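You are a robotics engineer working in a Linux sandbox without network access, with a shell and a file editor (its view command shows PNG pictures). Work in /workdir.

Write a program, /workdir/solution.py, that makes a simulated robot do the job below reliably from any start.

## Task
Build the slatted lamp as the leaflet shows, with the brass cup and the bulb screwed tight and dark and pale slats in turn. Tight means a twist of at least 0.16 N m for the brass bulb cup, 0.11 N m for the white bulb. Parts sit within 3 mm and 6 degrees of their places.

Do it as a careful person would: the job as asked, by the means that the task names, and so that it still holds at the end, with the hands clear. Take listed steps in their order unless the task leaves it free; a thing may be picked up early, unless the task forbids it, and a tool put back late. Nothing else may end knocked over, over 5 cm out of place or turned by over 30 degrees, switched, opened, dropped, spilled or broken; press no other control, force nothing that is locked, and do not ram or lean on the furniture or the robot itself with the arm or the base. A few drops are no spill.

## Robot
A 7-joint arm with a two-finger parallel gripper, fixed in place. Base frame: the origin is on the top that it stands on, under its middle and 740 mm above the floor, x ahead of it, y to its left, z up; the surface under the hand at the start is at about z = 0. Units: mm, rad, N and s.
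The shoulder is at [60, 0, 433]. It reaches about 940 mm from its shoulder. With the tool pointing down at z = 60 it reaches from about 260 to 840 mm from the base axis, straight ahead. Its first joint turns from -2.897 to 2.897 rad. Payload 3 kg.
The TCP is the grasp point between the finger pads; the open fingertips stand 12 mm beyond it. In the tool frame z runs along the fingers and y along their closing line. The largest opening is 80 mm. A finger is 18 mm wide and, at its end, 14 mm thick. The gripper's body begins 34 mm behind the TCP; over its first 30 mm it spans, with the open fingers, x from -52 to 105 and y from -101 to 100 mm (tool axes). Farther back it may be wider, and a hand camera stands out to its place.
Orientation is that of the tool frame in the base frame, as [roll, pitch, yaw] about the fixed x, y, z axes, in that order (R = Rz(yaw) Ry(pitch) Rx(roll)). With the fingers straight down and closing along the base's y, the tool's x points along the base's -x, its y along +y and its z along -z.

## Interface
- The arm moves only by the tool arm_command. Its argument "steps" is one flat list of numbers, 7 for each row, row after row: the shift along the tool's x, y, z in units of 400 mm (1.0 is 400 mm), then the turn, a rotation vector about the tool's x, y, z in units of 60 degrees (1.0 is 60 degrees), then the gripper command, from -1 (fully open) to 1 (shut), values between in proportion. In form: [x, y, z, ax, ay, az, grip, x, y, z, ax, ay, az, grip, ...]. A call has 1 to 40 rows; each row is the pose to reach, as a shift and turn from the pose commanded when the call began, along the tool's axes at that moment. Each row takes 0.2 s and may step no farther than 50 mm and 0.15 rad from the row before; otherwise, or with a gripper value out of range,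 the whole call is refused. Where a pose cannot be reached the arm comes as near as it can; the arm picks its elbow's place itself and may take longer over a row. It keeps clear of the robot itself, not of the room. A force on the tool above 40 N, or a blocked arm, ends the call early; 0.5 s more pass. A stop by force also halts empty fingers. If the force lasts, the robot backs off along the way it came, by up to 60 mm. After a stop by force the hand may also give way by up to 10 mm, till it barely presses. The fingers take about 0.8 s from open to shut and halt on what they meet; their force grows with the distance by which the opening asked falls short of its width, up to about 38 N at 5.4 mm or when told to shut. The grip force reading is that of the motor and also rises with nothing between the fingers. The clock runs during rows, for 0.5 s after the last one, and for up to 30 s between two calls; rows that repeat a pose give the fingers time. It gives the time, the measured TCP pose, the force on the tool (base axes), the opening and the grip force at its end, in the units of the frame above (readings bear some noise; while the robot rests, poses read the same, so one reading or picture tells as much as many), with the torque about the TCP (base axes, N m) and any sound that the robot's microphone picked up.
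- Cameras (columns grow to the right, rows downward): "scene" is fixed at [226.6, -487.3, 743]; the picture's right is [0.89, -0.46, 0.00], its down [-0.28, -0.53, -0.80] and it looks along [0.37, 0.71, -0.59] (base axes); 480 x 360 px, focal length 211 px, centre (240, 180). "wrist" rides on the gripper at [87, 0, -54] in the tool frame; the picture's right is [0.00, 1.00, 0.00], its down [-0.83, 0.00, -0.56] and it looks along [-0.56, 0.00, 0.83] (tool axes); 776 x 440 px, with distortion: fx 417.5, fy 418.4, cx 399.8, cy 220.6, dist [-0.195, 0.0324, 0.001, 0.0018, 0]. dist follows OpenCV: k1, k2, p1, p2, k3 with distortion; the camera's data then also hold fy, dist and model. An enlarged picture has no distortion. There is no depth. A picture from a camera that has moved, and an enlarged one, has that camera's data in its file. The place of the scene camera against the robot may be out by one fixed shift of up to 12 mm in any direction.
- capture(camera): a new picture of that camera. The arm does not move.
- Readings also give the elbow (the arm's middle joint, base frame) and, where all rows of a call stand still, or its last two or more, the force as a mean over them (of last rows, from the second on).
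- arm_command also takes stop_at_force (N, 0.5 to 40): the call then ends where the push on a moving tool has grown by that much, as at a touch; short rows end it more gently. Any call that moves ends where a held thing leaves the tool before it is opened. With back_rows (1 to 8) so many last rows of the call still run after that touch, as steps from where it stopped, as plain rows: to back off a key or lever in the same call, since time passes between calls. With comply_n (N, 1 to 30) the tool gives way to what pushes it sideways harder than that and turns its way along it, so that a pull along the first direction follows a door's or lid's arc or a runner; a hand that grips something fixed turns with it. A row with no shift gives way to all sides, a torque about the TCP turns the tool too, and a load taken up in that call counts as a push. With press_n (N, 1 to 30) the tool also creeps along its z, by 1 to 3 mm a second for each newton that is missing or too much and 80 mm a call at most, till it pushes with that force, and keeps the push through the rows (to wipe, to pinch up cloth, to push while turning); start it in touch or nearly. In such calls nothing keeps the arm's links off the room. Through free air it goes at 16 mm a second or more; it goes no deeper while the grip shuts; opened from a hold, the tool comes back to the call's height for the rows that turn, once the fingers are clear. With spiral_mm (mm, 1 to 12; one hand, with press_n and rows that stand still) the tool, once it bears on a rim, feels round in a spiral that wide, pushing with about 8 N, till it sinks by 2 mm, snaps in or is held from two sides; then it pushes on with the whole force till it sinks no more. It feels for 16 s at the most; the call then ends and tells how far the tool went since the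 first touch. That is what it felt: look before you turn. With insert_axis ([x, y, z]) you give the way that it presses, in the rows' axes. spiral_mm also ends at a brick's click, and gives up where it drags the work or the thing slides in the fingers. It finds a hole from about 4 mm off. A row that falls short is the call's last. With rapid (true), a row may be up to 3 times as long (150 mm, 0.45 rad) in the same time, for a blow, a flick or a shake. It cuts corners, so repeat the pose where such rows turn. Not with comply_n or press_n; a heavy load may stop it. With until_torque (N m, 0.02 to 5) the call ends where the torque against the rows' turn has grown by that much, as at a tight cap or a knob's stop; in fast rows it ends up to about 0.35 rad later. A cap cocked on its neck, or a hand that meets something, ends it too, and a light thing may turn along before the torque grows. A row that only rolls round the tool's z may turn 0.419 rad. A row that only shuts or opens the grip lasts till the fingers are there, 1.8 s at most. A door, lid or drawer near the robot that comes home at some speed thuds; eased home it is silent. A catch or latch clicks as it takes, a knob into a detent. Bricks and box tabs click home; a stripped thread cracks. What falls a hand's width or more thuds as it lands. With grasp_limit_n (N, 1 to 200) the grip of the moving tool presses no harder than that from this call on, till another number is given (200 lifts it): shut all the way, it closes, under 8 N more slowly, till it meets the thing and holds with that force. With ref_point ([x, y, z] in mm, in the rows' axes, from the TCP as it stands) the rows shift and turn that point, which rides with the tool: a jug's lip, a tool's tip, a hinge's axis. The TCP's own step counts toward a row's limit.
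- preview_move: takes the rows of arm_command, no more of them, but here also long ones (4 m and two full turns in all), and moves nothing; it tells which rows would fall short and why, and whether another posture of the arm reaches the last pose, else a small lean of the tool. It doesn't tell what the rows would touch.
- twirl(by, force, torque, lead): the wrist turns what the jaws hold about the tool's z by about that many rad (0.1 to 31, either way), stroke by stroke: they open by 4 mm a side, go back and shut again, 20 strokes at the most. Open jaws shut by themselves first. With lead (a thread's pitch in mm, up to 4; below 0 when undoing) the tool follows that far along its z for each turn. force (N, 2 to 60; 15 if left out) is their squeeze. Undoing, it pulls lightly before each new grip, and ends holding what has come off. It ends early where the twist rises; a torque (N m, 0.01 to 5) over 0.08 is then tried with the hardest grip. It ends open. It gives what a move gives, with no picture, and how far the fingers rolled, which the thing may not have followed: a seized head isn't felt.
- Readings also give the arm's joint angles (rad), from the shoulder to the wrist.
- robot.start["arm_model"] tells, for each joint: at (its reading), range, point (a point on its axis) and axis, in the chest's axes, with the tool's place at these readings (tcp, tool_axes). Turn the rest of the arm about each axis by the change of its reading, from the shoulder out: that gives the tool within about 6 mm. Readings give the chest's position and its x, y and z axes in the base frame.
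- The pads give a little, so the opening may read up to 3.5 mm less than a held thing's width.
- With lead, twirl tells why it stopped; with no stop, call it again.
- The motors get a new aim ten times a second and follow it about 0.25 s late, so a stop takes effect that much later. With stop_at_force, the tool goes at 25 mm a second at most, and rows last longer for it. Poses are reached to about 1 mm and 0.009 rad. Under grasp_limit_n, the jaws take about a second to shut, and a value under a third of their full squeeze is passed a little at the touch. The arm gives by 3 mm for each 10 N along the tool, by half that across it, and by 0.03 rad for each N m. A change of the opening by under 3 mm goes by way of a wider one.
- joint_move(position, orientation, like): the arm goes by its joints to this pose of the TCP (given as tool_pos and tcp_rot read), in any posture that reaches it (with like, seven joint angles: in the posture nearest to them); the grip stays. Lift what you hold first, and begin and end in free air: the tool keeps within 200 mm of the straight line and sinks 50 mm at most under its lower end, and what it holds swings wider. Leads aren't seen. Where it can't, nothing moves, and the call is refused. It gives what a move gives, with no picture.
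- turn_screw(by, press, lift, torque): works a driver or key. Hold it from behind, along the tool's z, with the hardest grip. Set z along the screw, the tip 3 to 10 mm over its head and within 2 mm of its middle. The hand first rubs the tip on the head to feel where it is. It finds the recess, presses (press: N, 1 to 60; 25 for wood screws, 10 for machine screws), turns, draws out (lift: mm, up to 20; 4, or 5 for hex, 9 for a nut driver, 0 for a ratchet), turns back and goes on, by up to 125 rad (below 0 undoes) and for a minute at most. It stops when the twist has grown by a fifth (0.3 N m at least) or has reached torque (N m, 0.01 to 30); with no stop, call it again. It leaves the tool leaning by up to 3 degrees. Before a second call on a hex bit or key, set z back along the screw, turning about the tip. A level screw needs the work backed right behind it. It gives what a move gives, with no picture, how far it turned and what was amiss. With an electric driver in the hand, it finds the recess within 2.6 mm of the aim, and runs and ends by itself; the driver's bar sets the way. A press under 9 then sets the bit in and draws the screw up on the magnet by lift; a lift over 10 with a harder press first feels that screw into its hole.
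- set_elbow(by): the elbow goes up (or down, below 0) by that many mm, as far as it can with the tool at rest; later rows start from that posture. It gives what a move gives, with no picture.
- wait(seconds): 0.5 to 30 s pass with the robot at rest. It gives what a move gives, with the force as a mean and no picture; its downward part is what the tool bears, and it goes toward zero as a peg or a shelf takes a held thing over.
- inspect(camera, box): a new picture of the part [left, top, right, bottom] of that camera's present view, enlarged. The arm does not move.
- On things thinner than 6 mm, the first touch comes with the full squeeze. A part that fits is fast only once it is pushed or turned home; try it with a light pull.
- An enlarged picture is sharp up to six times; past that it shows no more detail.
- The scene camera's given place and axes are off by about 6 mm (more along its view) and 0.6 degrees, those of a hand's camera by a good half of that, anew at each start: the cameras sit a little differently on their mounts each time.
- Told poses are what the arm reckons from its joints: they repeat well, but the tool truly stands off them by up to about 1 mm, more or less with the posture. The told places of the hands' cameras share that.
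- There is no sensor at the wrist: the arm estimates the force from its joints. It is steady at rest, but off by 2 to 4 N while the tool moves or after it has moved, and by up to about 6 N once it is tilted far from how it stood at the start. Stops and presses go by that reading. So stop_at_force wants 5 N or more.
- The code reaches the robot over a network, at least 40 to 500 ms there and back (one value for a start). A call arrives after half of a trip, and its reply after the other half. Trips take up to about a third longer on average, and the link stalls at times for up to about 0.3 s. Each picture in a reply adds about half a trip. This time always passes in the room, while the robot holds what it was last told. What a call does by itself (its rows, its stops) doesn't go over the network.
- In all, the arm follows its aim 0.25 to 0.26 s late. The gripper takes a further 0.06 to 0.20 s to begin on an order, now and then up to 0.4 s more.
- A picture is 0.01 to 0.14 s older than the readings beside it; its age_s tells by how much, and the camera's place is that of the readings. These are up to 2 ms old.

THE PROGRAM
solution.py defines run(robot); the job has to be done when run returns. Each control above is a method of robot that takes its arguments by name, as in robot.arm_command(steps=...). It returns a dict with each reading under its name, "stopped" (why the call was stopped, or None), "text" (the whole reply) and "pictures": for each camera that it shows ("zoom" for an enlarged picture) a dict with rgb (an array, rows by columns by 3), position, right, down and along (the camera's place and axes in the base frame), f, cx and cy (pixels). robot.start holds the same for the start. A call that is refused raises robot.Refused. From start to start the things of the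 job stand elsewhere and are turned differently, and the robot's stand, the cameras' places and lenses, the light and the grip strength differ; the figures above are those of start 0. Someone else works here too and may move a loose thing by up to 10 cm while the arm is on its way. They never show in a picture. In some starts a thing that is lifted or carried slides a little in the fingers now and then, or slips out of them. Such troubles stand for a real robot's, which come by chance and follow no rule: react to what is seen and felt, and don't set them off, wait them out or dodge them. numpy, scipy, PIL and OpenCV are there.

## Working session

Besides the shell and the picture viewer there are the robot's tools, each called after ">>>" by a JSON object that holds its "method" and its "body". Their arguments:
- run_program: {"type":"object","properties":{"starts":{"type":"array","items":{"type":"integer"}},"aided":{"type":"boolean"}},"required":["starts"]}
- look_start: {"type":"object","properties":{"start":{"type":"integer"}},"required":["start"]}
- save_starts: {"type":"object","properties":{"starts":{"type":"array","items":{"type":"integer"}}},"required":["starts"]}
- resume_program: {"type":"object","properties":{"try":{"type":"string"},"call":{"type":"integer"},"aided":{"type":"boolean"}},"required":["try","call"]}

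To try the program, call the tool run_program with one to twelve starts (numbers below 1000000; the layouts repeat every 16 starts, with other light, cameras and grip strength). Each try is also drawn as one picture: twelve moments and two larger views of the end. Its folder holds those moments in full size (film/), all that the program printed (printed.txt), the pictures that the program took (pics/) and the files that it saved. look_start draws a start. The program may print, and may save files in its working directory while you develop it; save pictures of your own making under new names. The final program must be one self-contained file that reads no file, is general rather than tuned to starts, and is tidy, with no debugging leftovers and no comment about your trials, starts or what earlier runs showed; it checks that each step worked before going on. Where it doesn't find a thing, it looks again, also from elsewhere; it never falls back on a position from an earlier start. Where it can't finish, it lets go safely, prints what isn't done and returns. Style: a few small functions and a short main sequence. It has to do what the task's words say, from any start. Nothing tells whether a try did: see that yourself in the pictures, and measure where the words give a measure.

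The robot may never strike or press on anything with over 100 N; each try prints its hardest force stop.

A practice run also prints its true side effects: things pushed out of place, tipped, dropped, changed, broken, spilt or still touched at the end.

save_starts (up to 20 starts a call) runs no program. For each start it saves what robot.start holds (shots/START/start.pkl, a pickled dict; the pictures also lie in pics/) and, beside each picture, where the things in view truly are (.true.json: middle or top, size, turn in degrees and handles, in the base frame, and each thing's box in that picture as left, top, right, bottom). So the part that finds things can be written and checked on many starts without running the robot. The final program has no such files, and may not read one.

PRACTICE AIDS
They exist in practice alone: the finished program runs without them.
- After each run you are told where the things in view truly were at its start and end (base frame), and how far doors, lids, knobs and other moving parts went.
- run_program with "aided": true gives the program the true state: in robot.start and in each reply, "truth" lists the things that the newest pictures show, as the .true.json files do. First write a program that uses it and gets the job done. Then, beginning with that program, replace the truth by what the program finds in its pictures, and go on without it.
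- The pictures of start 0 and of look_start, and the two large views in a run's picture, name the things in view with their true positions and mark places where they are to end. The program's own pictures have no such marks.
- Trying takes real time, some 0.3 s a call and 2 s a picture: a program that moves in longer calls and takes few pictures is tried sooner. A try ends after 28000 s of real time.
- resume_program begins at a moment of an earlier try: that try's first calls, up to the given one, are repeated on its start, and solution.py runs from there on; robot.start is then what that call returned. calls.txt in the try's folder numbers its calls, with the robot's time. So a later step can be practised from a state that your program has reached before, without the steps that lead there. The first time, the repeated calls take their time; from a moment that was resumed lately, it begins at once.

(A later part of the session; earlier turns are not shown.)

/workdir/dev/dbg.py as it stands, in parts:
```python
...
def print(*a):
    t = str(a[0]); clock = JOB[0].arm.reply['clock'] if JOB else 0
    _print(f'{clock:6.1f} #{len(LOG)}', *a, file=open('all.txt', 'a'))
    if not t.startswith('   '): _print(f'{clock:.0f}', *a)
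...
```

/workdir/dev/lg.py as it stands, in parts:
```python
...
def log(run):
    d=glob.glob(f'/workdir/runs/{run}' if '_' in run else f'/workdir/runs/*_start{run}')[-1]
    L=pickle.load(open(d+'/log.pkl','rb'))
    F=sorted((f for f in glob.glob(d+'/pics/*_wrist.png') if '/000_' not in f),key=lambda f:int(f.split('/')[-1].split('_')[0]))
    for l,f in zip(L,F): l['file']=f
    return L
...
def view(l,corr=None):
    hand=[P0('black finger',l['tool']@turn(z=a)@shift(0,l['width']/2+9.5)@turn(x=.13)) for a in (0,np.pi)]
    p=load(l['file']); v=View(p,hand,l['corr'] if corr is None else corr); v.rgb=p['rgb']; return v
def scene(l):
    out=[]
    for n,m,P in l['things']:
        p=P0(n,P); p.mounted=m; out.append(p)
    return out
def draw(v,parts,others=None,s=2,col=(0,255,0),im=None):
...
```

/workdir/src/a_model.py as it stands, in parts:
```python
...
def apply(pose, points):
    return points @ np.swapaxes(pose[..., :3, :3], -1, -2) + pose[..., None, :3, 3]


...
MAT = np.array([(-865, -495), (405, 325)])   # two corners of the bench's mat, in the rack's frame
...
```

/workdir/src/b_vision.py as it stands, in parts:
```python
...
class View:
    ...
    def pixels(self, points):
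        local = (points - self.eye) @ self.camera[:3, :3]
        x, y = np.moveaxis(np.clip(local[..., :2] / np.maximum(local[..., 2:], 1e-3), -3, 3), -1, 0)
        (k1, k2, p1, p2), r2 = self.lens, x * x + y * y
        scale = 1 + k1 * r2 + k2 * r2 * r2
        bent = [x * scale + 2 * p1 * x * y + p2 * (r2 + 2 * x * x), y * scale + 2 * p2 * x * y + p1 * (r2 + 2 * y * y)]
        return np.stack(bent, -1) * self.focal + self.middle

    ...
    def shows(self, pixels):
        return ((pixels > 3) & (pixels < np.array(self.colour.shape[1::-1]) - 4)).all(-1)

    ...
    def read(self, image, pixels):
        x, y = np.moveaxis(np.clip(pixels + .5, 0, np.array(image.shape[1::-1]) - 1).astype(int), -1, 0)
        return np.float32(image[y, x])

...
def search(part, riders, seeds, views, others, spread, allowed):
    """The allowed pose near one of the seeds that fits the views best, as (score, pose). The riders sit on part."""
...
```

View /workdir/dev/a.png

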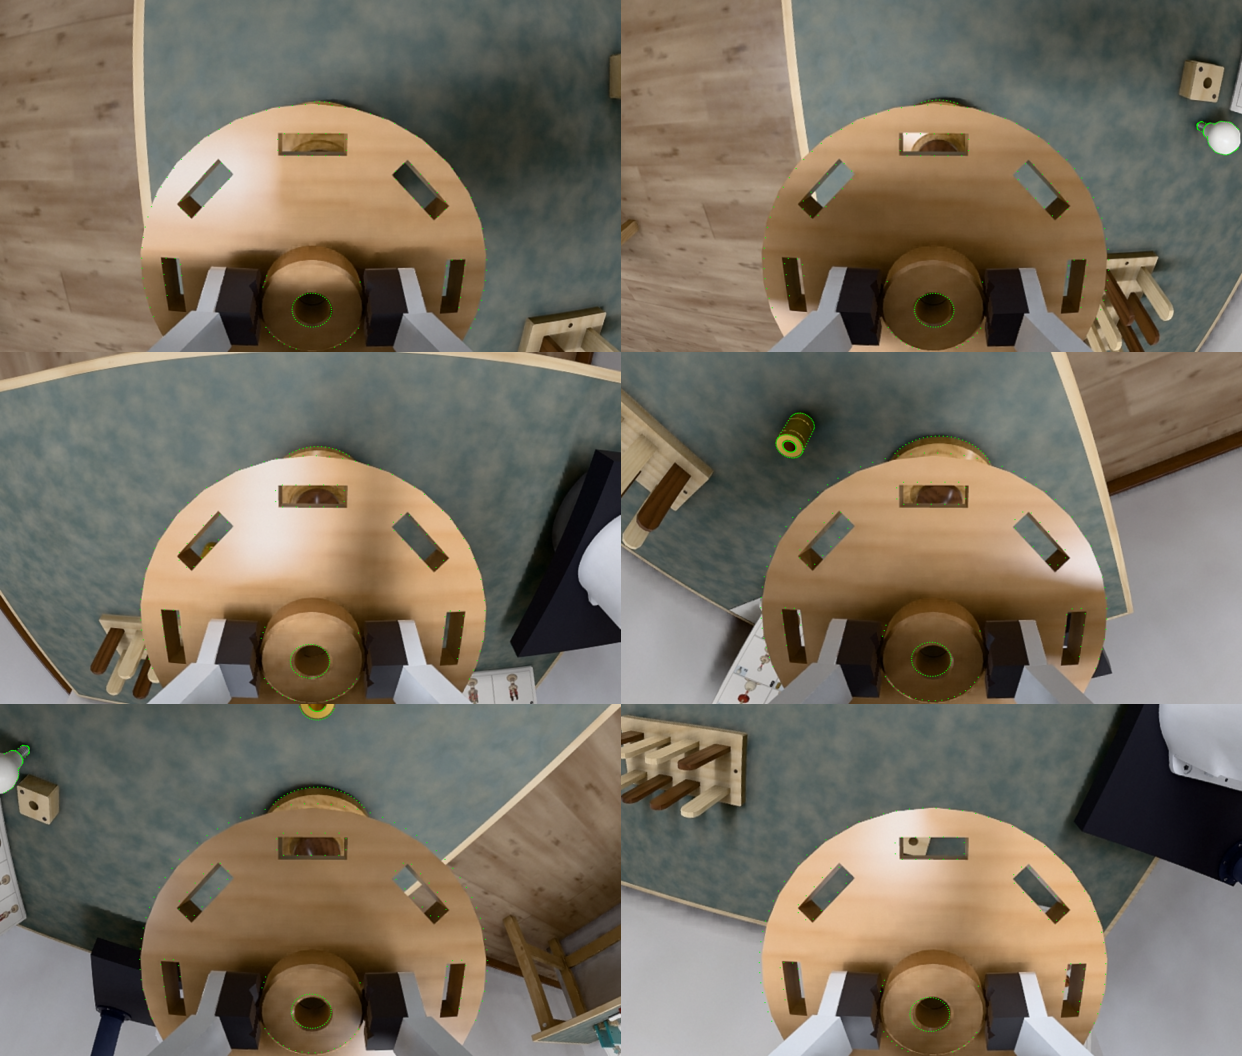

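```bash
cd /workdir && grep -n -B8 -A14 "slid" runs/035_start231/all.txt | cut -c1-200 | tail -70; tail -32 runs/035_start231/all.txt | cut -c1-200; cat dev/hold2.py
```

```text
155- 637.1 #65    seat walnut slat 0.98 [-0.1  0.   0. ]
156- 648.3 #66    look maple slat 0.93 [-0.4 -0.1 -0. ]
157- 653.3 #66    pick maple slat True reach 382 tilt 0 w 7.4 41.8 q [-1.   0.4 -0.2  2.7  0.7  0.1 -1.9]
158- 659.6 #67    lamp 0.89 [-0.3 -0. ]
159- 659.6 #67    base 0.89 [-0.  0.  0.]
160- 659.6 #67    hand maple slat [1.0, 0.85, 0.36, 0.54, 0.08, 0.75] [-0.1  0.2  0.2] [-0.  0.  0.]
161- 661.3 #68    lamp 0.91 [0.3 0.1]
162- 661.3 #68    base 0.93 [0. 0. 0.]
163: 661.3 #68 slid maple slat [0.69, 0.33, 0.5, 0.72, 0.06, 0.44] [ -0.8   0.2 -12.7] [-0.1  0.2 -0. ]
164- 666.0 #68    stop stopped in row 1: touch; the commanded pose now lies on the row's line None False [517.7, -317.3, 267.9] tilt 0 [0.3, -0.6, 2.1] 
165- 666.0 #68    lower (0, 0) -0.4 [0.3, -0.6, 2.1]
166- 667.2 #68    stop None thud, thud False [517.7, -317.3, 267.8] tilt 0 [0.4, -0.8, 1.8] [-0.321, 0.267, -0.286, 2.192, 0.119, 0.693, -1.141]
167- 668.1 #69    lamp 0.88 [ 0.  -0.1]
168- 668.1 #69    seat maple slat 0.42 [-0.1 -1.1 -0.7]
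169- 687.1 #73    seat maple slat 0.31 [-2.1 -2.6 -1.6]
170- 687.1 #73 the maple slat is not on the lamp
171- 703.1 #77    locate maple slat 0.14 (array([ 594.9, -653.5,   20.7]), 95)
172- 703.1 #77    locate maple slat 0.15 (array([ 478.4, -656.1,   17.1]), 91)
173- 722.5 #81    locate maple slat 0 False
174- 760.5 #90    locate maple slat 0.04 (array([752.9, 148.3,  12.4]), 88)
175- 785.8 #94    locate maple slat 0 False
176- 821.6 #103    locate maple slat 0.032 (array([ 335.9, -292.1,   20. ]), 89)
177- 821.6 #103 the maple slat is nowhere to be seen
 628.2 #63    base 0.83 [ 0. -0.  0.]
 628.2 #63    hand walnut slat [0.99, 0.82, 0.31, 0.49, 0.28, 0.73] [0.5 0.1 0.5] [-0.  -0.1  0. ]
 630.3 #64    lamp 0.84 [0.4 0. ]
 630.3 #64    base 0.86 [-0.  -0.1  0. ]
 630.3 #64    hand walnut slat [0.96, 0.81, 0.45, 0.64, 0.28, 0.74] [0.6 0.5 0.5] [-0.  -0.1 -0. ]
 635.0 #64    stop stopped in row 1: touch; the commanded pose now lies on the row's line None False [511.6, -228.8, 256.4] tilt 0 [-0.3, -0.2, 3.6] 
 635.0 #64    lower (0, 0) 1.5 [-0.3, -0.2, 3.6]
 637.1 #65    lamp 0.86 [-0.1  0.1]
 637.1 #65    seat walnut slat 0.98 [-0.1  0.   0. ]
 648.3 #66    look maple slat 0.93 [-0.4 -0.1 -0. ]
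 653.3 #66    pick maple slat True reach 382 tilt 0 w 7.4 41.8 q [-1.   0.4 -0.2  2.7  0.7  0.1 -1.9]
 659.6 #67    lamp 0.89 [-0.3 -0. ]
 659.6 #67    base 0.89 [-0.  0.  0.]
 659.6 #67    hand maple slat [1.0, 0.85, 0.36, 0.54, 0.08, 0.75] [-0.1  0.2  0.2] [-0.  0.  0.]
 661.3 #68    lamp 0.91 [0.3 0.1]
 661.3 #68    base 0.93 [0. 0. 0.]
 661.3 #68 slid maple slat [0.69, 0.33, 0.5, 0.72, 0.06, 0.44] [ -0.8   0.2 -12.7] [-0.1  0.2 -0. ]
 666.0 #68    stop stopped in row 1: touch; the commanded pose now lies on the row's line None False [517.7, -317.3, 267.9] tilt 0 [0.3, -0.6, 2.1] 
 666.0 #68    lower (0, 0) -0.4 [0.3, -0.6, 2.1]
 667.2 #68    stop None thud, thud False [517.7, -317.3, 267.8] tilt 0 [0.4, -0.8, 1.8] [-0.321, 0.267, -0.286, 2.192, 0.119, 0.693, -1.141]
 668.1 #69    lamp 0.88 [ 0.  -0.1]
 668.1 #69    seat maple slat 0.42 [-0.1 -1.1 -0.7]
 687.1 #73    seat maple slat 0.31 [-2.1 -2.6 -1.6]
 687.1 #73 the maple slat is not on the lamp
 703.1 #77    locate maple slat 0.14 (array([ 594.9, -653.5,   20.7]), 95)
 703.1 #77    locate maple slat 0.15 (array([ 478.4, -656.1,   17.1]), 91)
 722.5 #81    locate maple slat 0 False
 760.5 #90    locate maple slat 0.04 (array([752.9, 148.3,  12.4]), 88)
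 785.8 #94    locate maple slat 0 False
 821.6 #103    locate maple slat 0.032 (array([ 335.9, -292.1,   20. ]), 89)
 821.6 #103 the maple slat is nowhere to be seen
 827.2 #103 Not in place: maple slat, maple slat, maple slat, maple slat
import pickle,numpy as np,sys
np.set_printoptions(precision=2,suppress=True,linewidth=200)
rows=pickle.load(open('/tmp/hold0.pkl','rb'))+pickle.load(open('/tmp/hold1.pkl','rb'))
RULES={'null':lambda o:o[0],'pen.1':lambda o:max(o,key=lambda e:e[0]-.1*(e[1]>0)),'pen.2':lambda o:max(o,key=lambda e:e[0]-.2*(e[1]>0)),'lin':lambda o:max(o,key=lambda e:e[0]-.12*(e[1]>0)-.005*e[1])}
for grp,f in (('round',lambda r:r[3]!='slat'),('slat',lambda r:r[3]=='slat')):
  for n in (1,2):
    R=[r for r in rows if f(r) and r[2]==n and abs(r[5]['none'][2])<3]; print(grp,n,len(R))
    for fake in (0,4,9,16):
      print(' fake',fake,'null match',np.percentile([r[5][fake][0][0] for r in R],[0,10,50,90,100]))
      for k,rule in RULES.items():
        if k=='null' and fake: continue
        E=np.array([rule(r[5][fake])[2] for r in R]); print(f'    {k:6}','mean',E.mean(0),'rms',np.sqrt((E**2).mean(0)),'x>1.5:',(abs(E[:,0])>1.5).sum(),'z>4:',(abs(E[:,2])>4.5).sum())
for r in rows:
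    if abs(r[5]['none'][2])>=3: print(r[:5],[(round(float(m),2),s,e.round(1).tolist()) for m,s,e in r[5][0]])
```

```bash
cd /workdir && grep -h "slid" runs/03[2-5]*/all.txt | cut -c1-200; grep -c " hand " runs/035*/all.txt
```

```text
 676.8 #71 slid maple slat [0.7, 0.79, 0.35, 0.56, 0.42, 0.44] [-0.1 -0.4 -2. ] [ 0.1  0.  -0. ]
 193.6 #25 slid red disc [0.64, 0.49, 0.26, 0.23, 0.17, 0.66] [1.5 0.3 0.3] [ 1.9  3.3 -0. ]
 793.9 #80 slid maple slat [0.6, 0.62, 0.59, 0.49, 0.15, 0.35] [ 1.  -0.1 -2.1] [ 0.2 -0.2  0. ]
 807.5 #81 slid maple slat [0.71, 0.84, 0.49, 0.38, 0.84, 0.67] [-2.2  0.5 -2.2] [ 0.7  0.1 -0. ]
 661.3 #68 slid maple slat [0.69, 0.33, 0.5, 0.72, 0.06, 0.44] [ -0.8   0.2 -12.7] [-0.1  0.2 -0. ]
runs/035_start201/all.txt:6
runs/035_start208/all.txt:9
runs/035_start212/all.txt:30
runs/035_start223/all.txt:33
runs/035_start225/all.txt:32
runs/035_start226/all.txt:31
runs/035_start227/all.txt:31
runs/035_start230/all.txt:12
runs/035_start231/all.txt:24
runs/035_start234/all.txt:30
runs/035_start236/all.txt:9
runs/035_start237/all.txt:40
```

```bash
cd /workdir && cat dev/hold.py; cat > dev/t.py <<'E'
exec(open('/workdir/dev/lg.py').read())
ims=[]
for n,i in (('231',66),('231',67),('226',80),('225',79),('212',70),('231',63)):
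    L=log(n); l=L[i]; v=view(l); S=scene(l); h=S[l['held']]; h.pose=l['tool']@l['hold']
    im=draw(v,[h],S,s=3)
    raw=cv2.resize(v.rgb[...,::-1],None,fx=3,fy=3,interpolation=cv2.INTER_CUBIC)
    ims.append(np.hstack([raw[500:,1080:1330],im[500:,1080:1330]]))
cv2.imwrite('dev/a.png',cv2.resize(np.vstack([np.hstack(ims[:3]),np.hstack(ims[3:])]),None,fx=.85,fy=.85,interpolation=cv2.INTER_AREA))
E
python3 dev/t.py
```

```text
# in-hand estimators against the logged truth (relative to the error of the lamp's estimate), also with made-up slides
exec(open('/workdir/dev/lg.py').read())
def est(part,v,others,start,frame,snug,slides,pen):
    out=[]
    for s in slides:
        q=copy(part); q.pose=shift(z=-s)@start
        sp=np.array(snug,float); 
        if s: sp[2]=3
        fit([q],[v],others,sp,frame); moves,lengths,peaks=v.trace(q,others,1.5); w=lengths*(np.abs(moves[:,2])+.03)
        out.append((w@np.minimum(2*peaks.max(1),1)/(w.sum()+1e-6)-pen*(s!=0),s,q.pose))
    return out
SP=((.8,.6,1,0,.008,0),(0,5,10,15,20),0)
rows=[]
for r in sys.argv[2:]:
  L=log(r); ref=None
  for i,l in enumerate(L[:-1]):
    h=l['held']
    if h is None: ref=None; continue
    if ref is None: ref=l['hold']; n=0
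    if l['by'][-1]!='insert': continue
    n+=1
    if n>2: continue
    S=scene(l); part=S[h]; v=view(l); nx=scene(L[i+1]); base=nx[5] if h>7 else nx[0]
    T=[t for t in l['truth'] if t['name']==part.name]
    th=[t for t in l['truth'] if t['name'].split()[-1] in (('hub',) if h>7 else ('foot','base'))]
    if not T or not th: continue
    t=min(T,key=lambda t:norm(t['centre']-part.centre)); fr=levelled(l['tool'])
    others=[p for k,p in enumerate(nx) if k!=h and p.pose is not None]
    true=np.array([*t['centre'][:2],np.mean(t['foot_top_z'])])+np.append(base.pose[:2,3]-th[0]['centre'][:2],0)
    def err(P): return (apply(P,UP[None]*part.height/2)[0]-true)@fr[:3,:3]
    e={'none':err(l['tool']@ref)}
    for fake in (0,4,9,16): e[fake]=[(m,s,err(P)) for m,s,P in est(part,v,others,shift(z=fake)@l['tool']@ref,fr,*SP)]
    rows.append((r,i,n,part.kind,part.colour,e))
pickle.dump(rows,open(f'/tmp/hold{sys.argv[1]}.pkl','wb'))
```

View /workdir/dev/a.png

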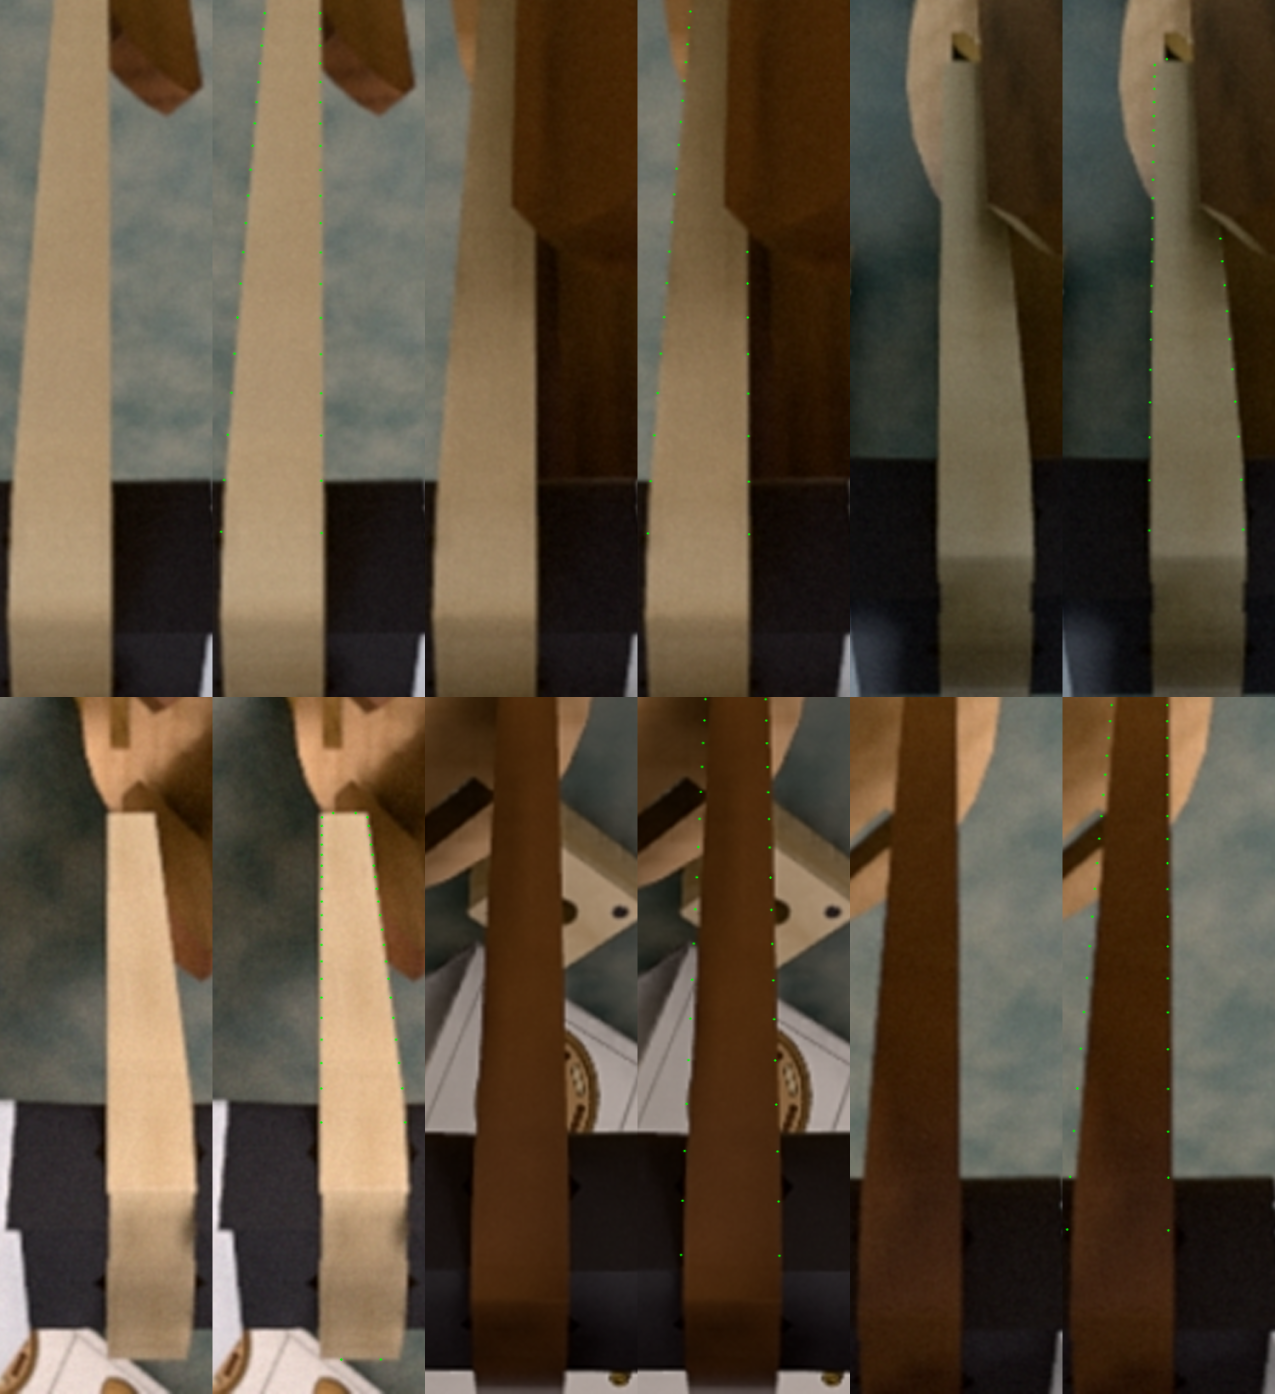

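```bash
cd /workdir && python3 - <<'E'
import re,glob,numpy as np,collections
np.set_printoptions(precision=2,suppress=True,linewidth=200)
D=collections.defaultdict(list)
for f in sorted(glob.glob('runs/03[3-5]*/all.txt')):
    n=0
    for line in open(f):
        if ' pick ' in line: n=0
        m=re.search(r'(hand|slid) (\w+) (\w+) (\[.*?\])',line)
        if m:
            n+=1; s=eval(m[4])
            if len(s)<6: continue
            key=(m[2] if m[3]=='slat' else 'round',min(n,3))
            D[key].append((s[0],max(s[2:5])+.15-s[0],s[5]+.25-s[0]))
            if m[1]=='slid': print(f,n,line.strip()[:120])
for k in sorted(D):
    a=np.array(D[k]); print(k,len(a),'null',np.percentile(a[:,0],[0,10,50]),'far slide - null',np.percentile(a[:,1],[50,90,100]),'swing-null',np.percentile(a[:,2],[50,90,100]))
E
ls /tmp/hold*.pkl; python3 dev/hold2.py | tail -12
```

```text
runs/035_start212/all.txt 2 676.8 #71 slid maple slat [0.7, 0.79, 0.35, 0.56, 0.42, 0.44] [-0.1 -0.4 -2. ] [ 0.1  0.  -0. ]
runs/035_start223/all.txt 3 193.6 #25 slid red disc [0.64, 0.49, 0.26, 0.23, 0.17, 0.66] [1.5 0.3 0.3] [ 1.9  3.3 -0. ]
runs/035_start225/all.txt 1 793.9 #80 slid maple slat [0.6, 0.62, 0.59, 0.49, 0.15, 0.35] [ 1.  -0.1 -2.1] [ 0.2 -0.2  0. ]
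runs/035_start226/all.txt 2 807.5 #81 slid maple slat [0.71, 0.84, 0.49, 0.38, 0.84, 0.67] [-2.2  0.5 -2.2] [ 0.7  0.1 -0. ]
runs/035_start231/all.txt 2 661.3 #68 slid maple slat [0.69, 0.33, 0.5, 0.72, 0.06, 0.44] [ -0.8   0.2 -12.7] [-0.1  0.2 -0. ]
('maple', 1) 29 null [0.6  0.91 1.  ] far slide - null [-0.19  0.    0.14] swing-null [0.   0.01 0.02]
('maple', 2) 28 null [0.57 0.71 0.99] far slide - null [-0.03  0.06  0.28] swing-null [0.   0.   0.21]
('maple', 3) 10 null [0.8  0.81 0.96] far slide - null [-0.17 -0.01  0.01] swing-null [0.   0.01 0.02]
('round', 1) 74 null [0.57 0.87 0.96] far slide - null [-0.52  0.    0.03] swing-null [0.   0.02 0.1 ]
('round', 2) 73 null [0.57 0.87 0.96] far slide - null [-0.53  0.    0.02] swing-null [0.   0.01 0.11]
('round', 3) 12 null [0.64 0.75 0.95] far slide - null [-0.43 -0.09 -0.07] swing-null [0.01 0.11 0.27]
('walnut', 1) 32 null [0.85 0.97 0.99] far slide - null [-0.22 -0.01  0.03] swing-null [0.   0.02 0.05]
('walnut', 2) 32 null [0.79 0.9  0.99] far slide - null [-0.06  0.01  0.02] swing-null [0.   0.01 0.03]
('walnut', 3) 2 null [1. 1. 1.] far slide - null [-0.17 -0.04 -0.01] swing-null [-0.01 -0.    0.  ]
/tmp/hold0.pkl
/tmp/hold1.pkl
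    pen.2  mean [-1.25  0.02  2.28] rms [1.56 0.43 4.11] x>1.5: 28 z>4: 8
    lin    mean [-1.28  0.02  2.53] rms [1.57 0.42 3.75] x>1.5: 29 z>4: 7
 fake 9 null match [0.21 0.37 0.51 0.77 0.9 ]
    pen.1  mean [-0.6   0.02 -0.09] rms [1.04 0.42 3.71] x>1.5: 7 z>4: 7
    pen.2  mean [-0.66  0.02  0.31] rms [1.1  0.42 4.15] x>1.5: 9 z>4: 10
    lin    mean [-1.04  0.02  1.63] rms [1.29 0.42 3.26] x>1.5: 17 z>4: 5
 fake 16 null match [0.19 0.28 0.45 0.67 0.86]
    pen.1  mean [-0.82  0.02  1.3 ] rms [1.15 0.42 3.03] x>1.5: 14 z>4: 4
    pen.2  mean [-0.83  0.02  1.94] rms [1.15 0.42 4.53] x>1.5: 13 z>4: 7
    lin    mean [-1.24  0.01  3.26] rms [1.47 0.43 4.66] x>1.5: 27 z>4: 12
('208', 59, 1, 'slat', 'walnut') [(0.52, 0, [0.2, -0.5, 17.6]), (0.58, 5, [-0.1, -0.5, 14.6]), (0.96, 10, [-0.8, -0.5, 0.2]), (0.98, 15, [-0.8, -0.5, 0.1]), (0.98, 20, [-0.6, -0.5, -0.1])]
('208', 60, 2, 'slat', 'walnut') [(0.17, 0, [2.3, -2.2, 13.6]), (0.74, 5, [1.3, -2.2, 6.3]), (0.77, 10, [1.6, -2.2, 3.7]), (0.75, 15, [0.1, -2.0, -1.5]), (0.78, 20, [1.0, -2.2, -5.3])]
```

```bash
cd /workdir && cat > dev/t.py <<'E'
exec(open('/workdir/dev/lg.py').read())
L=log('231')
T=None
for l in L[72:]:
    for t in l['truth']:
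        if t['name']=='maple slat' and t['centre'][2]<10: T=t
print(T)
ims=[]
S=scene(L[-1]); rack=S[16].pose
print(apply(inv(rack),np.array([[594.9,-653.5,0],[478.4,-656.1,0],T['centre']])))
for i in list(range(73,103)):
    l=L[i]; v=view(l); im=np.ascontiguousarray(v.rgb[...,::-1])
    p=v.pixels(np.array(T['centre'])[None])[0]
    if not v.shows(p[None])[0]: continue
    cv2.circle(im,tuple(int(x) for x in p),45,(0,0,255),1)
    c=apply(rack,np.array([(u,w,0) for u in np.linspace(*MAT[:,0],80) for w in MAT[:,1]]+[(u,w,0) for u in MAT[:,0] for w in np.linspace(*MAT[:,1],60)]))
    q=v.pixels(c)
    for u in q[v.shows(q)&((c-v.eye)@v.camera[:3,2]>0)]: cv2.circle(im,tuple(int(x) for x in u),2,(0,255,0),-1)
    cv2.putText(im,str(i),(10,30),0,1,(255,255,0),2)
    ims.append(cv2.resize(im,None,fx=.6,fy=.6,interpolation=cv2.INTER_AREA))
while len(ims)%3: ims.append(ims[0]*0)
cv2.imwrite('dev/a.png',np.vstack([np.hstack(ims[i:i+3]) for i in range(0,len(ims),3)]))
E
python3 dev/t.py
```

```text
{'name': 'maple slat', 'centre': [322.0, -456.0, 4.0], 'size': [30.0, 8.0, 115.0], 'yaw': -46.0, 'tilt': 90, 'foot_top_z': [0.0, 8.0]}
[[-373.44  314.48   -0.  ]
 [-256.94  316.95   -0.  ]
 [-100.77  116.67    4.  ]]
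```

View /workdir/dev/a.png

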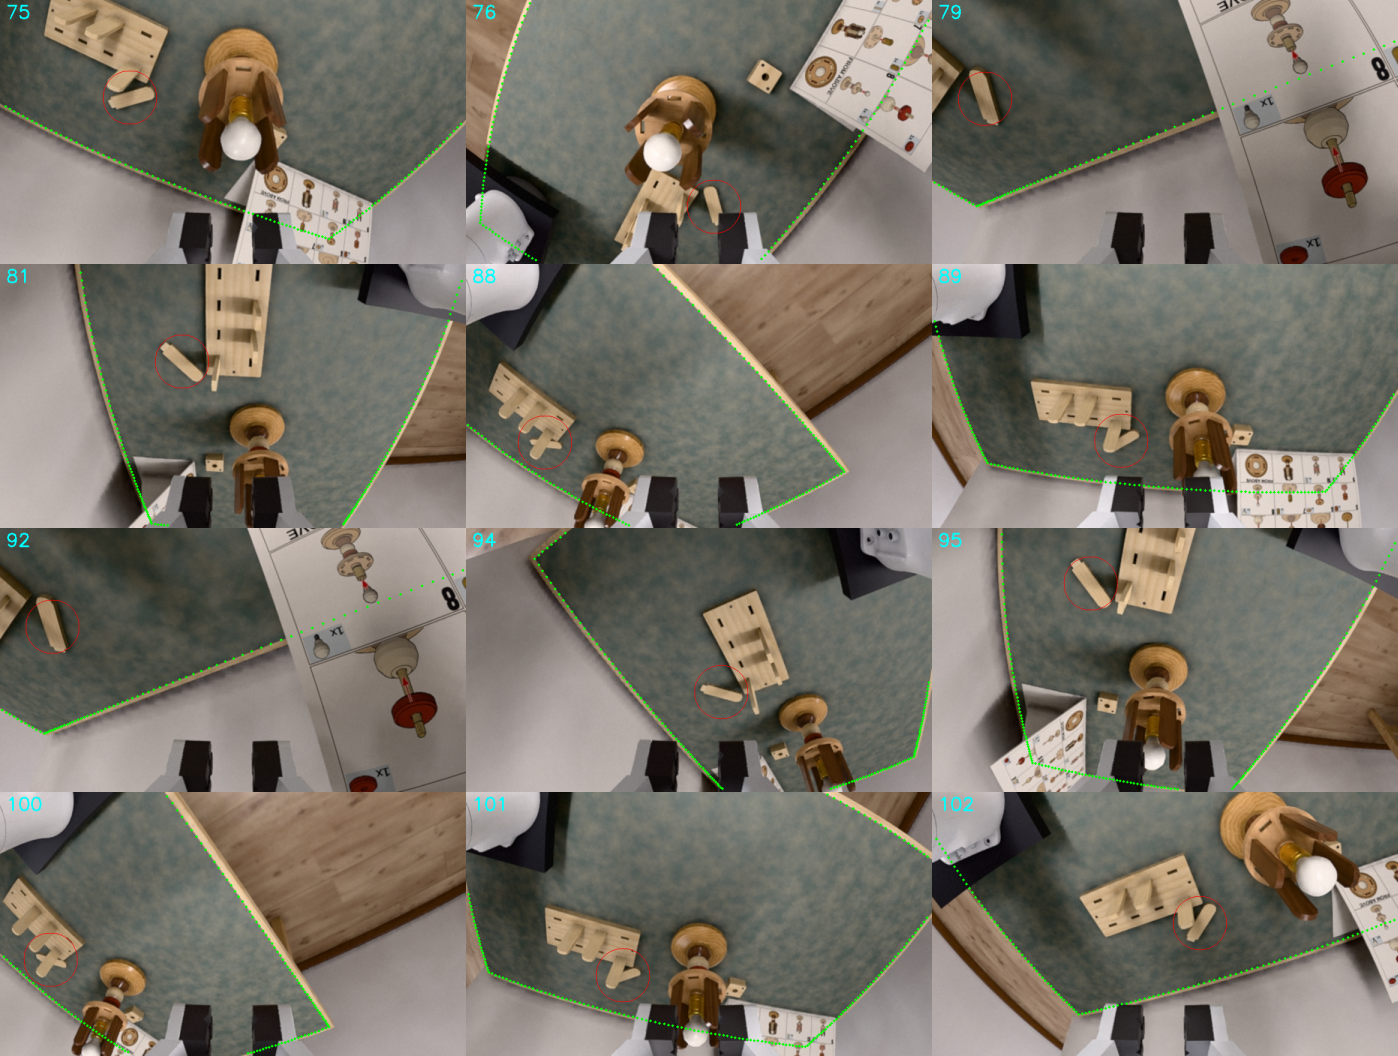

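```bash
cd /workdir && cat dev/fal.py dev/par.sh dev/drop.py; python3 - <<'E'
exec(open('/workdir/dev/lg.py').read())
for d in sorted(glob.glob('runs/03[0-5]*')):
    try: L=log(d.split('/')[1])
    except Exception as e: print(d,e); continue
    if 'by' not in L[0]: continue
    G=[]
    for i,l in enumerate(L):
        if 'find' in l['by']:
            k=[b for b in l['by'] if b in('look_round','overview')][0]
            if G and G[-1][0]==k and G[-1][2]==i-1 and (k=='overview' or G[-1][2]-G[-1][1]<3): G[-1][2]=i
            else: G.append([k,i,i])
    print(d,[(k[0],a,b) for k,a,b in G])
E
```

```text
exec(open('/workdir/dev/vz.py').read())
from sheet import sheet
CAL=pickle.load(open('dev/cal.pkl','rb'))
ims=[]
for run in [r for r in sorted(os.listdir('runs')) if r.startswith(('029'))][int(sys.argv[1])::2]:
    L=[l for l in log(run) if l['tag']=='fallen']; G={}
    for l in L: G.setdefault(tuple(l['at']),[]).append(l)
    for ls in G.values():
        name=ls[0]['part']; kind=name.split()[-1]
        if (kind=='slat')!=(sys.argv[2]=='slat'): continue
        V=[view(l,CAL[run]) for l in ls]; S=scene(ls[0]); t0=time.time(); p=Part0(name)
        T={tuple(t['centre']):t for l in ls for t in l['truth'] if t['name'].split()[-1]==kind and (kind!='slat' or t['name']==name)}
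        # slats known to be standing in the rack
        S=[q for q in S if q.kind!='slat' or any(norm(np.subtract(t['centre'],q.centre))<8 for l in ls for t in l['truth'])]
        sol=[s for q in S if q.kind!='rack' for s in q.solids()]
        g=guesses(p,V,sol); m=search(p,g,V,S,[3,3,3,.12,.12,.12] if p.round else [2.5,2.5,2.5,.05,.05,.05])
        if not m: print(run[9:],name,'none'); continue
        c=apply(p.pose,UP*p.height/2)[0]; t=min(T.values(),key=lambda t:norm(t['centre']-c)) if T else dict(centre=c*0,tilt=-1)
        print(run[9:],name,len(V),f'{time.time()-t0:.0f}s m{m:.2f}',np.round([f[0] for f in search.last],2),'err',(c-t['centre']).round(1),'tilt',round(np.degrees(np.arccos(np.clip(p.pose[2,2],-1,1)))),t['tilt'],'z',round(c[2]),'from',(c[:2]-ls[0]['at'][:2]).round(),flush=True)
        for v in V[:2]:
            im=draw(v,[p],S,s=1); x,y=np.clip(v.pixels(p.centre),[100,100],[676,340]).astype(int); ims.append(im[y-100:y+100,x-100:x+100])
sheet(ims,f'dev/f{sys.argv[1]}.png',8)
export OMP_NUM_THREADS=1 OPENBLAS_NUM_THREADS=1; f=$1; shift; (python3 $f 0 "$@" > /tmp/a.txt 2>&1 & python3 $f 1 "$@" > /tmp/b.txt 2>&1; wait); cat /tmp/a.txt /tmp/b.txt

def views_of(self, target, n):
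    arm = self.arm
    yaw, lean = (g.ravel() for g in np.meshgrid(np.arange(12) * np.pi / 6, [0, .15, .3, .6]))
    tools = shift(*target) @ turn(z=yaw) @ turn(y=lean) @ DOWN @ shift(126, 0, -261)
    costs = arm.costs(tools, 40, self.solids()); dirs = tools[:, :3, :3] @ [-.56, 0, .83]
    for k in range(n):
        for i in np.argsort(costs + .5 * np.abs([to_polar(t)[5] - to_polar(arm.tool)[5] for t in tools]))[:4]:
            if np.isfinite(costs[i]) and arm.travel(tools[i], self.solids()): break
        else: return
        costs = costs + 10 * np.maximum(0, .7 - norm(dirs - dirs[i], axis=1))
        snap(self, 'fallen')
def _run(robot):
    self = Job(robot); arm = self.arm; survey(self)
    rng = np.random.default_rng(int(robot.start['tool_pos'][0] + 999))
    todo = [self.part[k] for k in ('cone', 'ball', 'disc', 'spool', 'hub', 'cup', 'bulb')] + list(rng.permutation(self.slats))
    for part in todo:
        try:
            for attempt in range(2):
                try:
                    ok = self.pick(part, part.pose[None], 20); break
                except Mishap as e:
                    print('  ', e); ok = False
                    if 'moved' not in str(e): break
            if not ok: part.pose = None if part.kind == 'slat' else part.pose; continue
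            h = rng.choice([0, 0, 40, 120, 200]); d = rng.normal(0, 25, 2) * (h > 0)
            if h: arm.travel(climb(shift(*d) @ arm.tool, arm.tool[2, 3] + h)[-1], self.solids())
            at = part.pose[:3, 3].copy(); lean = tilt(arm.tool)
            arm.held = None; arm.opening = arm.held_width + 5
            arm.command(np.array([shift(*rng.normal(0, 3, 2), 10) @ arm.tool]))
            arm.reply = robot.wait(seconds=2)
            arm.move(*climb(arm.tool, max(arm.tool[2, 3] + 30, 230)))
            part.pose = None; n = len(LOG)
            views_of(self, [at[0], at[1], 15], 4)
            truth = [t for l in LOG[n:] for t in l['truth']]
            for l in LOG[n:]: l['part'] = part.name; l['at'] = at
            L = [t for t in truth if t['name'].split()[-1] == part.kind and (part.kind != 'slat' or (t['name'] == part.name and t['tilt'] > 3))]
            L = {tuple(t['centre']): t for t in L}.values()
            print('drop', part.name, 'from', at.round(), 'lean', round(lean, 2), '->', [((np.array(t['centre']) - at * [1, 1, 0]).round(), t['tilt'], t['yaw']) for t in L])
            if part.kind != 'slat' and L:
                t = list(L)[0]; part.pose = shift(*t['centre'][:2], 0)
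        except Mishap as e:
            print('  ', e); arm.held = None; arm.move(*climb(arm.tool, 300))
runs/030_start200 [('l', 43, 46)]
runs/030_start201 []
runs/030_start204 [('l', 11, 14), ('l', 16, 19), ('l', 22, 25), ('l', 28, 31), ('l', 34, 37), ('l', 40, 43), ('l', 46, 49), ('l', 52, 55), ('l', 58, 61), ('l', 64, 67), ('l', 70, 73)]
runs/030_start206 [('l', 20, 23)]
runs/031_start201 []
runs/031_start204 []
runs/031_start208 [('l', 15, 18), ('l', 43, 46), ('l', 68, 71), ('o', 72, 78), ('l', 79, 82), ('o', 83, 89), ('l', 90, 93), ('o', 94, 99), ('l', 100, 103), ('o', 104, 110), ('l', 111, 114), ('o', 115, 122), ('l', 123, 126), ('o', 127, 133), ('l', 134, 137), ('o', 138, 144), ('l', 145, 148), ('o', 149, 156), ('l', 157, 160), ('o', 161, 167), ('l', 168, 171), ('o', 172, 178), ('l', 179, 182), ('o', 183, 190), ('l', 191, 194), ('o', 195, 201), ('l', 202, 205), ('o', 206, 212), ('l', 213, 216), ('o', 217, 224), ('l', 225, 228), ('o', 229, 235), ('l', 236, 239), ('o', 240, 246), ('l', 247, 250), ('o', 251, 258), ('l', 259, 262), ('o', 263, 269), ('l', 270, 273), ('o', 274, 280), ('l', 281, 284), ('o', 285, 292), ('l', 293, 296), ('o', 297, 303), ('l', 304, 307), ('o', 308, 314), ('l', 315, 318), ('o', 319, 326), ('l', 327, 330), ('o', 331, 337), ('l', 338, 341), ('o', 342, 348), ('l', 349, 352), ('o', 353, 360), ('l', 361, 364), ('o', 365, 371), ('l', 372, 375), ('o', 376, 382), ('l', 383, 386), ('o', 387, 394), ('l', 395, 398), ('o', 399, 405), ('l', 406, 409), ('o', 410, 416), ('l', 417, 420), ('o', 421, 428), ('l', 429, 432), ('o', 433, 439), ('l', 440, 443), ('o', 444, 450), ('l', 451, 454), ('o', 455, 462), ('l', 463, 466), ('o', 467, 473), ('l', 474, 477), ('o', 478, 484), ('l', 485, 488), ('o', 489, 496), ('l', 497, 500), ('o', 501, 507), ('l', 508, 511), ('o',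 512, 518), ('l', 519, 522), ('o', 523, 530), ('l', 531, 534), ('o', 535, 541), ('l', 542, 545), ('o', 546, 552), ('l', 553, 556), ('o', 557, 564), ('l', 565, 568), ('o', 569, 575), ('l', 576, 579), ('o', 580, 586), ('l', 587, 590), ('o', 591, 598), ('l', 599, 602), ('o', 603, 609), ('l', 610, 613), ('o', 614, 620), ('l', 621, 624), ('o', 625, 632), ('l', 633, 636), ('o', 637, 643)]
runs/031_start209 []
runs/031_start211 [('l', 22, 25), ('l', 27, 30)]
runs/031_start212 [('l', 14, 17)]
runs/031_start213 [('l', 22, 25), ('l', 31, 34)]
runs/031_start216 []
runs/031_start218 [('l', 39, 42), ('o', 43, 48), ('l', 49, 52)]
runs/031_start219 []
runs/031_start222 [('l', 22, 25), ('l', 64, 67)]
runs/031_start223 []
runs/032_start213 [Errno 2] No such file or directory: '/workdir/runs/032_start213/log.pkl'
runs/033_start219 [Errno 2] No such file or directory: '/workdir/runs/033_start219/log.pkl'
runs/034_start219 [Errno 2] No such file or directory: '/workdir/runs/034_start219/log.pkl'
runs/035_start201 [('l', 26, 29), ('l', 31, 34), ('l', 35, 38), ('l', 39, 42), ('l', 43, 46), ('l', 47, 50), ('l', 51, 54), ('l', 55, 58), ('l', 59, 62), ('l', 63, 66)]
runs/035_start208 [('l', 32, 35), ('l', 36, 39), ('l', 40, 43), ('l', 44, 47), ('l', 48, 51), ('l', 52, 55), ('l', 56, 59), ('l', 60, 63), ('l', 64, 67), ('l', 68, 71)]
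runs/035_start212 []
runs/035_start223 []
runs/035_start225 []
runs/035_start226 [('l', 32, 35)]
runs/035_start227 []
runs/035_start230 [('l', 39, 42), ('l', 43, 46), ('l', 47, 50), ('l', 51, 54), ('l', 55, 58), ('l', 59, 62), ('l', 63, 66), ('l', 67, 70), ('l', 71, 74), ('l', 75, 78)]
runs/035_start231 [('l', 26, 29), ('l', 73, 76), ('l', 77, 80), ('o', 81, 89), ('l', 90, 93), ('o', 94, 102)]
runs/035_start234 [('l', 15, 18), ('l', 23, 26), ('l', 75, 78), ('l', 89, 92), ('o', 93, 98), ('l', 99, 102), ('l', 103, 106), ('o', 107, 115), ('l', 116, 119), ('l', 120, 123), ('l', 124, 127), ('l', 128, 131), ('l', 132, 135), ('l', 136, 139), ('l', 140, 143), ('l', 144, 147), ('l', 148, 151)]
runs/035_start236 [('l', 14, 17), ('l', 28, 31), ('l', 42, 45), ('o', 46, 52), ('l', 53, 56), ('o', 57, 65), ('l', 66, 69), ('o', 70, 77)]
runs/035_start237 []
```

```bash
cd /workdir && grep -v "lamp \|base \|seat \| hand " runs/035_start234/all.txt | sed -n '30,110p' | cut -c1-190
```

```text
 318.8 #34    lower (0, 0) -1.9 [-0.4, -2.1, -0.7]
 334.5 #36    look cherry spool 0.87 [-0.3 -0.5  0.1]
 340.7 #36    pick cherry spool True reach 492 tilt 0 w 38.9 29.3 q [ 1.5  0.8 -0.1  2.2  0.5  0.1 -0.7]
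 355.6 #38    lower (0, 0) -2.6 [-1.2, -1.9, -0.6]
 370.5 #40    look birch hub 0.97 [-0.6 -0.3 -0. ]
 376.2 #40    pick birch hub True reach 824 tilt 24 w 30.2 28.5 q [ 1.6  1.5 -0.2  0.9  0.4  0.4 -0.2]
 394.7 #42    lower (0, 0) -0.7 [-0.1, 0.7, 3.8]
 416.1 #44    look brass cup 0.93 [-0.3  0.2 -0.3]
 421.7 #44    pick brass cup True reach 534 tilt 0 w 29.5 29.0 q [ 1.5  0.9 -0.5  2.1  1.   0.5  0.2]
 438.0 #46    stop stopped in row 1: touch; the commanded pose now lies on the row's line None False [-9.0, 411.5, 215.9] tilt 1 [-1.2, -1.6, 1.2] 
 438.0 #46    lower (0, 0) -1.2 [-1.2, -1.6, 1.2]
 516.3 #47    twirl None 17.977 None [-7.6, 412.3, 205.6]
 540.5 #47    twirl the twist at the wrist rose to the torque asked for 1.117 None [-7.8, 411.3, 204.9]
 550.3 #49    look white bulb 0.91 [-0.3 -0.1  0. ]
 556.4 #49    pick white bulb True reach 550 tilt 0 w 42.1 28.4 q [ 1.2  0.8  0.3  2.1 -0.6  0.4  0.2]
 570.7 #51    stop stopped in row 1: touch; the commanded pose now lies on the row's line None False [-8.0, 411.7, 267.4] tilt 0 [-1.1, -1.8, 0.4] 
 570.7 #51    lower (0, 0) 0.0 [-1.1, -1.8, 0.4]
 646.7 #52    twirl None 17.994 None [-8.0, 411.5, 255.1]
 671.4 #52    twirl the twist at the wrist rose to the torque asked for 0.559 None [-8.0, 411.5, 255.2]
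 685.9 #54    look walnut slat 0.99 [ 0.1 -0.8 -0. ]
 691.7 #54    pick walnut slat True reach 297 tilt 0 w 7.6 29.4 q [ 1.   0.3 -0.2  2.8 -1.2 -0.1  0.4]
 708.1 #56    stop stopped in row 1: touch; the commanded pose now lies on the row's line None False [35.1, 434.8, 255.7] tilt 0 [-1.0, -1.7, 0.5] 
 708.1 #56    lower (0, 0) 0.7 [-1.0, -1.7, 0.5]
 720.4 #58    look walnut slat 1.0 [-0.2 -0.7 -0. ]
 726.2 #58    pick walnut slat True reach 294 tilt 0 w 7.6 29.3 q [ 0.7  0.3 -0.3  2.8 -1.2 -0.1  0.1]
 741.2 #60    stop stopped in row 1: touch; the commanded pose now lies on the row's line None False [-49.7, 390.0, 255.5] tilt 0 [-2.5, -1.0, 2.0] 
 741.2 #60    lower (0, 0) 1.2 [-2.5, -1.0, 2.0]
 757.4 #62    look walnut slat 0.96 [-0.1 -0.6 -0. ]
 762.9 #62    pick walnut slat True reach 257 tilt 16 w 7.6 29.6 q [ 0.6  0.2 -0.1  2.9 -1.1  0.3 -0. ]
 779.6 #64    stop stopped in row 1: touch; the commanded pose now lies on the row's line None False [-30.2, 454.6, 258.7] tilt 16 [-0.5, -1.0, 0.1] 
 779.6 #64    lower (0, 0) 1.0 [-0.5, -1.0, 0.1]
 793.0 #66    look walnut slat 1.0 [ 1.3 -0.  -0.2]
 798.7 #66    pick walnut slat True reach 167 tilt 41 w 29.2 28.9 q [ 0.9  0.3 -0.5  2.9  0.6  0.8 -3.3]
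 817.2 #68    stop stopped in row 1: touch; the commanded pose now lies on the row's line None False [14.7, 369.8, 258.5] tilt 40 [0.2, -1.8, 0.4] 
 817.2 #68    lower (0, 0) -0.1 [0.2, -1.8, 0.4]
 829.9 #70    look maple slat 0.95 [-0.2 -0.7 -0. ]
 835.5 #70    pick maple slat True reach 337 tilt 0 w 7.6 28.5 q [ 0.8  0.3 -0.   2.8 -0.3 -0.  -0.4]
 851.1 #72    stop stopped in row 1: touch; the commanded pose now lies on the row's line None False [-21.9, 366.0, 266.9] tilt 0 [-0.5, -1.9, 0.8] 
 851.1 #72    lower (0, 0) 12.4 [-0.5, -1.9, 0.8]
 858.3 #73    stop stopped in row 1: touch; the commanded pose now lies on the row's line None False [-21.2, 365.7, 255.4] tilt 0 [-0.5, -2.5, 0.9] 
 858.3 #73 nudge (0, 0) 0.9 [-0.5, -2.5, 0.9]
 870.5 #75    look maple slat 0.9 [ 0.  -0.6 -0. ]
 876.1 #75    pick maple slat True reach 247 tilt 16 w 7.6 28.6 q [ 0.5  0.3  0.3  2.9 -0.9  0.3  0.2]
 879.6 #75 stop stopped in row 1: the held thing left the tool; the commanded pose is  None False [206.0, 199.7, 158.3] tilt 16 [-2.8, -1.5, 1.0] [0.405, -0.01, 0.538, 3.011, -0.435, 0.398, 
 879.6 #75 the maple slat has left the fingers
 899.2 #79    locate maple slat 0.331 (array([197.9, 205.9,  19.7]), 90)
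 899.2 #79    locate maple slat 0.044 (array([328.8, 212. ,  19.4]), 90)
 932.2 #79    pick maple slat False reach 413 tilt 14 w 18.0 0.1 q [ 1.1 -0.   0.2  2.5 -0.1  0.9 -3.4]
 944.9 #79    pick maple slat False reach 413 tilt 14 w 18.0 0.0 q [ 1.1 -0.   0.2  2.5 -0.1  0.9 -3.4]
 978.9 #80    look maple slat 0.95 [ 1.  -0.1  0. ]
 984.8 #80    pick maple slat True reach 203 tilt 32 w 29.2 29.3 q [ 0.7  0.2 -0.   2.9  0.7  0.6 -3.2]
 994.9 #81    stop stopped in row 1: touch; the commanded pose now lies on the row's line None False [275.6, 260.0, 113.8] tilt 32 [1.6, -4.7, 2.0] 
 994.9 #81    lower (0, 0) -0.3 [1.6, -4.7, 2.0]
1006.5 #82    look maple slat 0.97 [-0.4 -0.7 -0. ]
1012.1 #82    pick maple slat True reach 337 tilt 0 w 7.6 28.9 q [ 0.9  0.3  0.   2.8  0.2 -0.  -0.9]
1027.9 #84    stop stopped in row 1: touch; the commanded pose now lies on the row's line None False [5.7, 458.3, 255.6] tilt 0 [-1.5, -1.4, 1.4] 
1027.9 #84    lower (0, 0) 0.8 [-1.5, -1.4, 1.4]
1050.6 #86    look maple slat 0.77 [-0.2 -0.7 -0. ]
1056.4 #86    pick maple slat True reach 230 tilt 24 w 7.6 29.0 q [ 0.7  0.2 -0.3  2.9 -1.1  0.3 -0. ]
1073.1 #88    stop stopped in row 1: touch; the commanded pose now lies on the row's line None False [38.2, 398.1, 257.9] tilt 23 [0.6, -4.0, 1.2] 
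1073.1 #88    lower (0, 0) 0.8 [0.6, -4.0, 1.2]
1075.6 #89    pick maple slat False reach 399 tilt 23 w 16.6 0.1 q [ 1.1 -0.   0.5  2.4  0.1  1.1  0.2]
1075.6 #89    pick maple slat False reach 399 tilt 23 w 16.6 0.1 q [ 1.1 -0.   0.5  2.4  0.1  1.1  0.2]
1075.6 #89 the maple slat is out of reach
1101.3 #93    locate maple slat 0 False
1141.6 #99    locate maple slat 0 False
1168.9 #103    locate maple slat 0.303 (array([197.7, 206.4,  19.8]), 90)
1168.9 #103    locate maple slat 0.042 (array([330.6, 212.4,  20. ]), 90)
1168.9 #103    pick maple slat False reach 442 tilt 14 w 16.6 0.1 q [ 1.8  0.2 -0.7  2.4  0.   0.8 -3.6]
1168.9 #103    pick maple slat False reach 442 tilt 14 w 16.6 0.1 q [ 1.8  0.2 -0.7  2.4  0.   0.8 -3.6]
1168.9 #103 the maple slat is out of reach
1202.7 #107    locate maple slat 0.033 (array([195.9, 207.6,  23.4]), 91)
1254.6 #116    locate maple slat 0 False
1287.0 #120    locate maple slat 0.295 (array([197.9, 206.2,  19.8]), 90)
1287.0 #120    locate maple slat 0.098 (array([313.6, 211.6,  19.4]), 90)
1287.0 #120    pick maple slat False reach 441 tilt 15 w 16.6 0.1 q [ 1.2  0.1 -0.1  2.4 -0.1  0.8 -3.5]
1287.0 #120    pick maple slat False reach 441 tilt 15 w 16.6 0.1 q [ 1.2  0.1 -0.1  2.4 -0.1  0.8 -3.5]
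1287.0 #120 the maple slat is out of reach
1318.4 #124    locate maple slat 0.337 (array([197.9, 205.9,  19.7]), 90)
1318.4 #124    locate maple slat 0 False
1318.4 #124    pick maple slat False reach 302 tilt 34 w 16.6 0.0 q [ 0.9 -0.3  0.3  2.8 -0.4  1.1 -0.7]
```

```bash
cd /workdir && cat > dev/t.py <<'E'
exec(open('/workdir/dev/lg.py').read())
ims=[]
for n,idx in (('234',(89,91,149)),('201',(63,64,65)),('208',(68,69,70)),('230',(75,76,77))):
    L=log(n)
    for i in idx:
        l=L[i]; v=view(l); S=scene(L[-1] if i!=89 and i!=91 else l)
        im=draw(v,S[:16],S,s=1)
        cv2.putText(im,f'{n} {i}',(10,30),0,1,(255,255,0),2)
        ims.append(cv2.resize(im,None,fx=.6,fy=.6,interpolation=cv2.INTER_AREA))
cv2.imwrite('dev/a.png',np.vstack([np.hstack(ims[i:i+3]) for i in range(0,len(ims),3)]))
E
python3 dev/t.py
```

```text
(no output)
```

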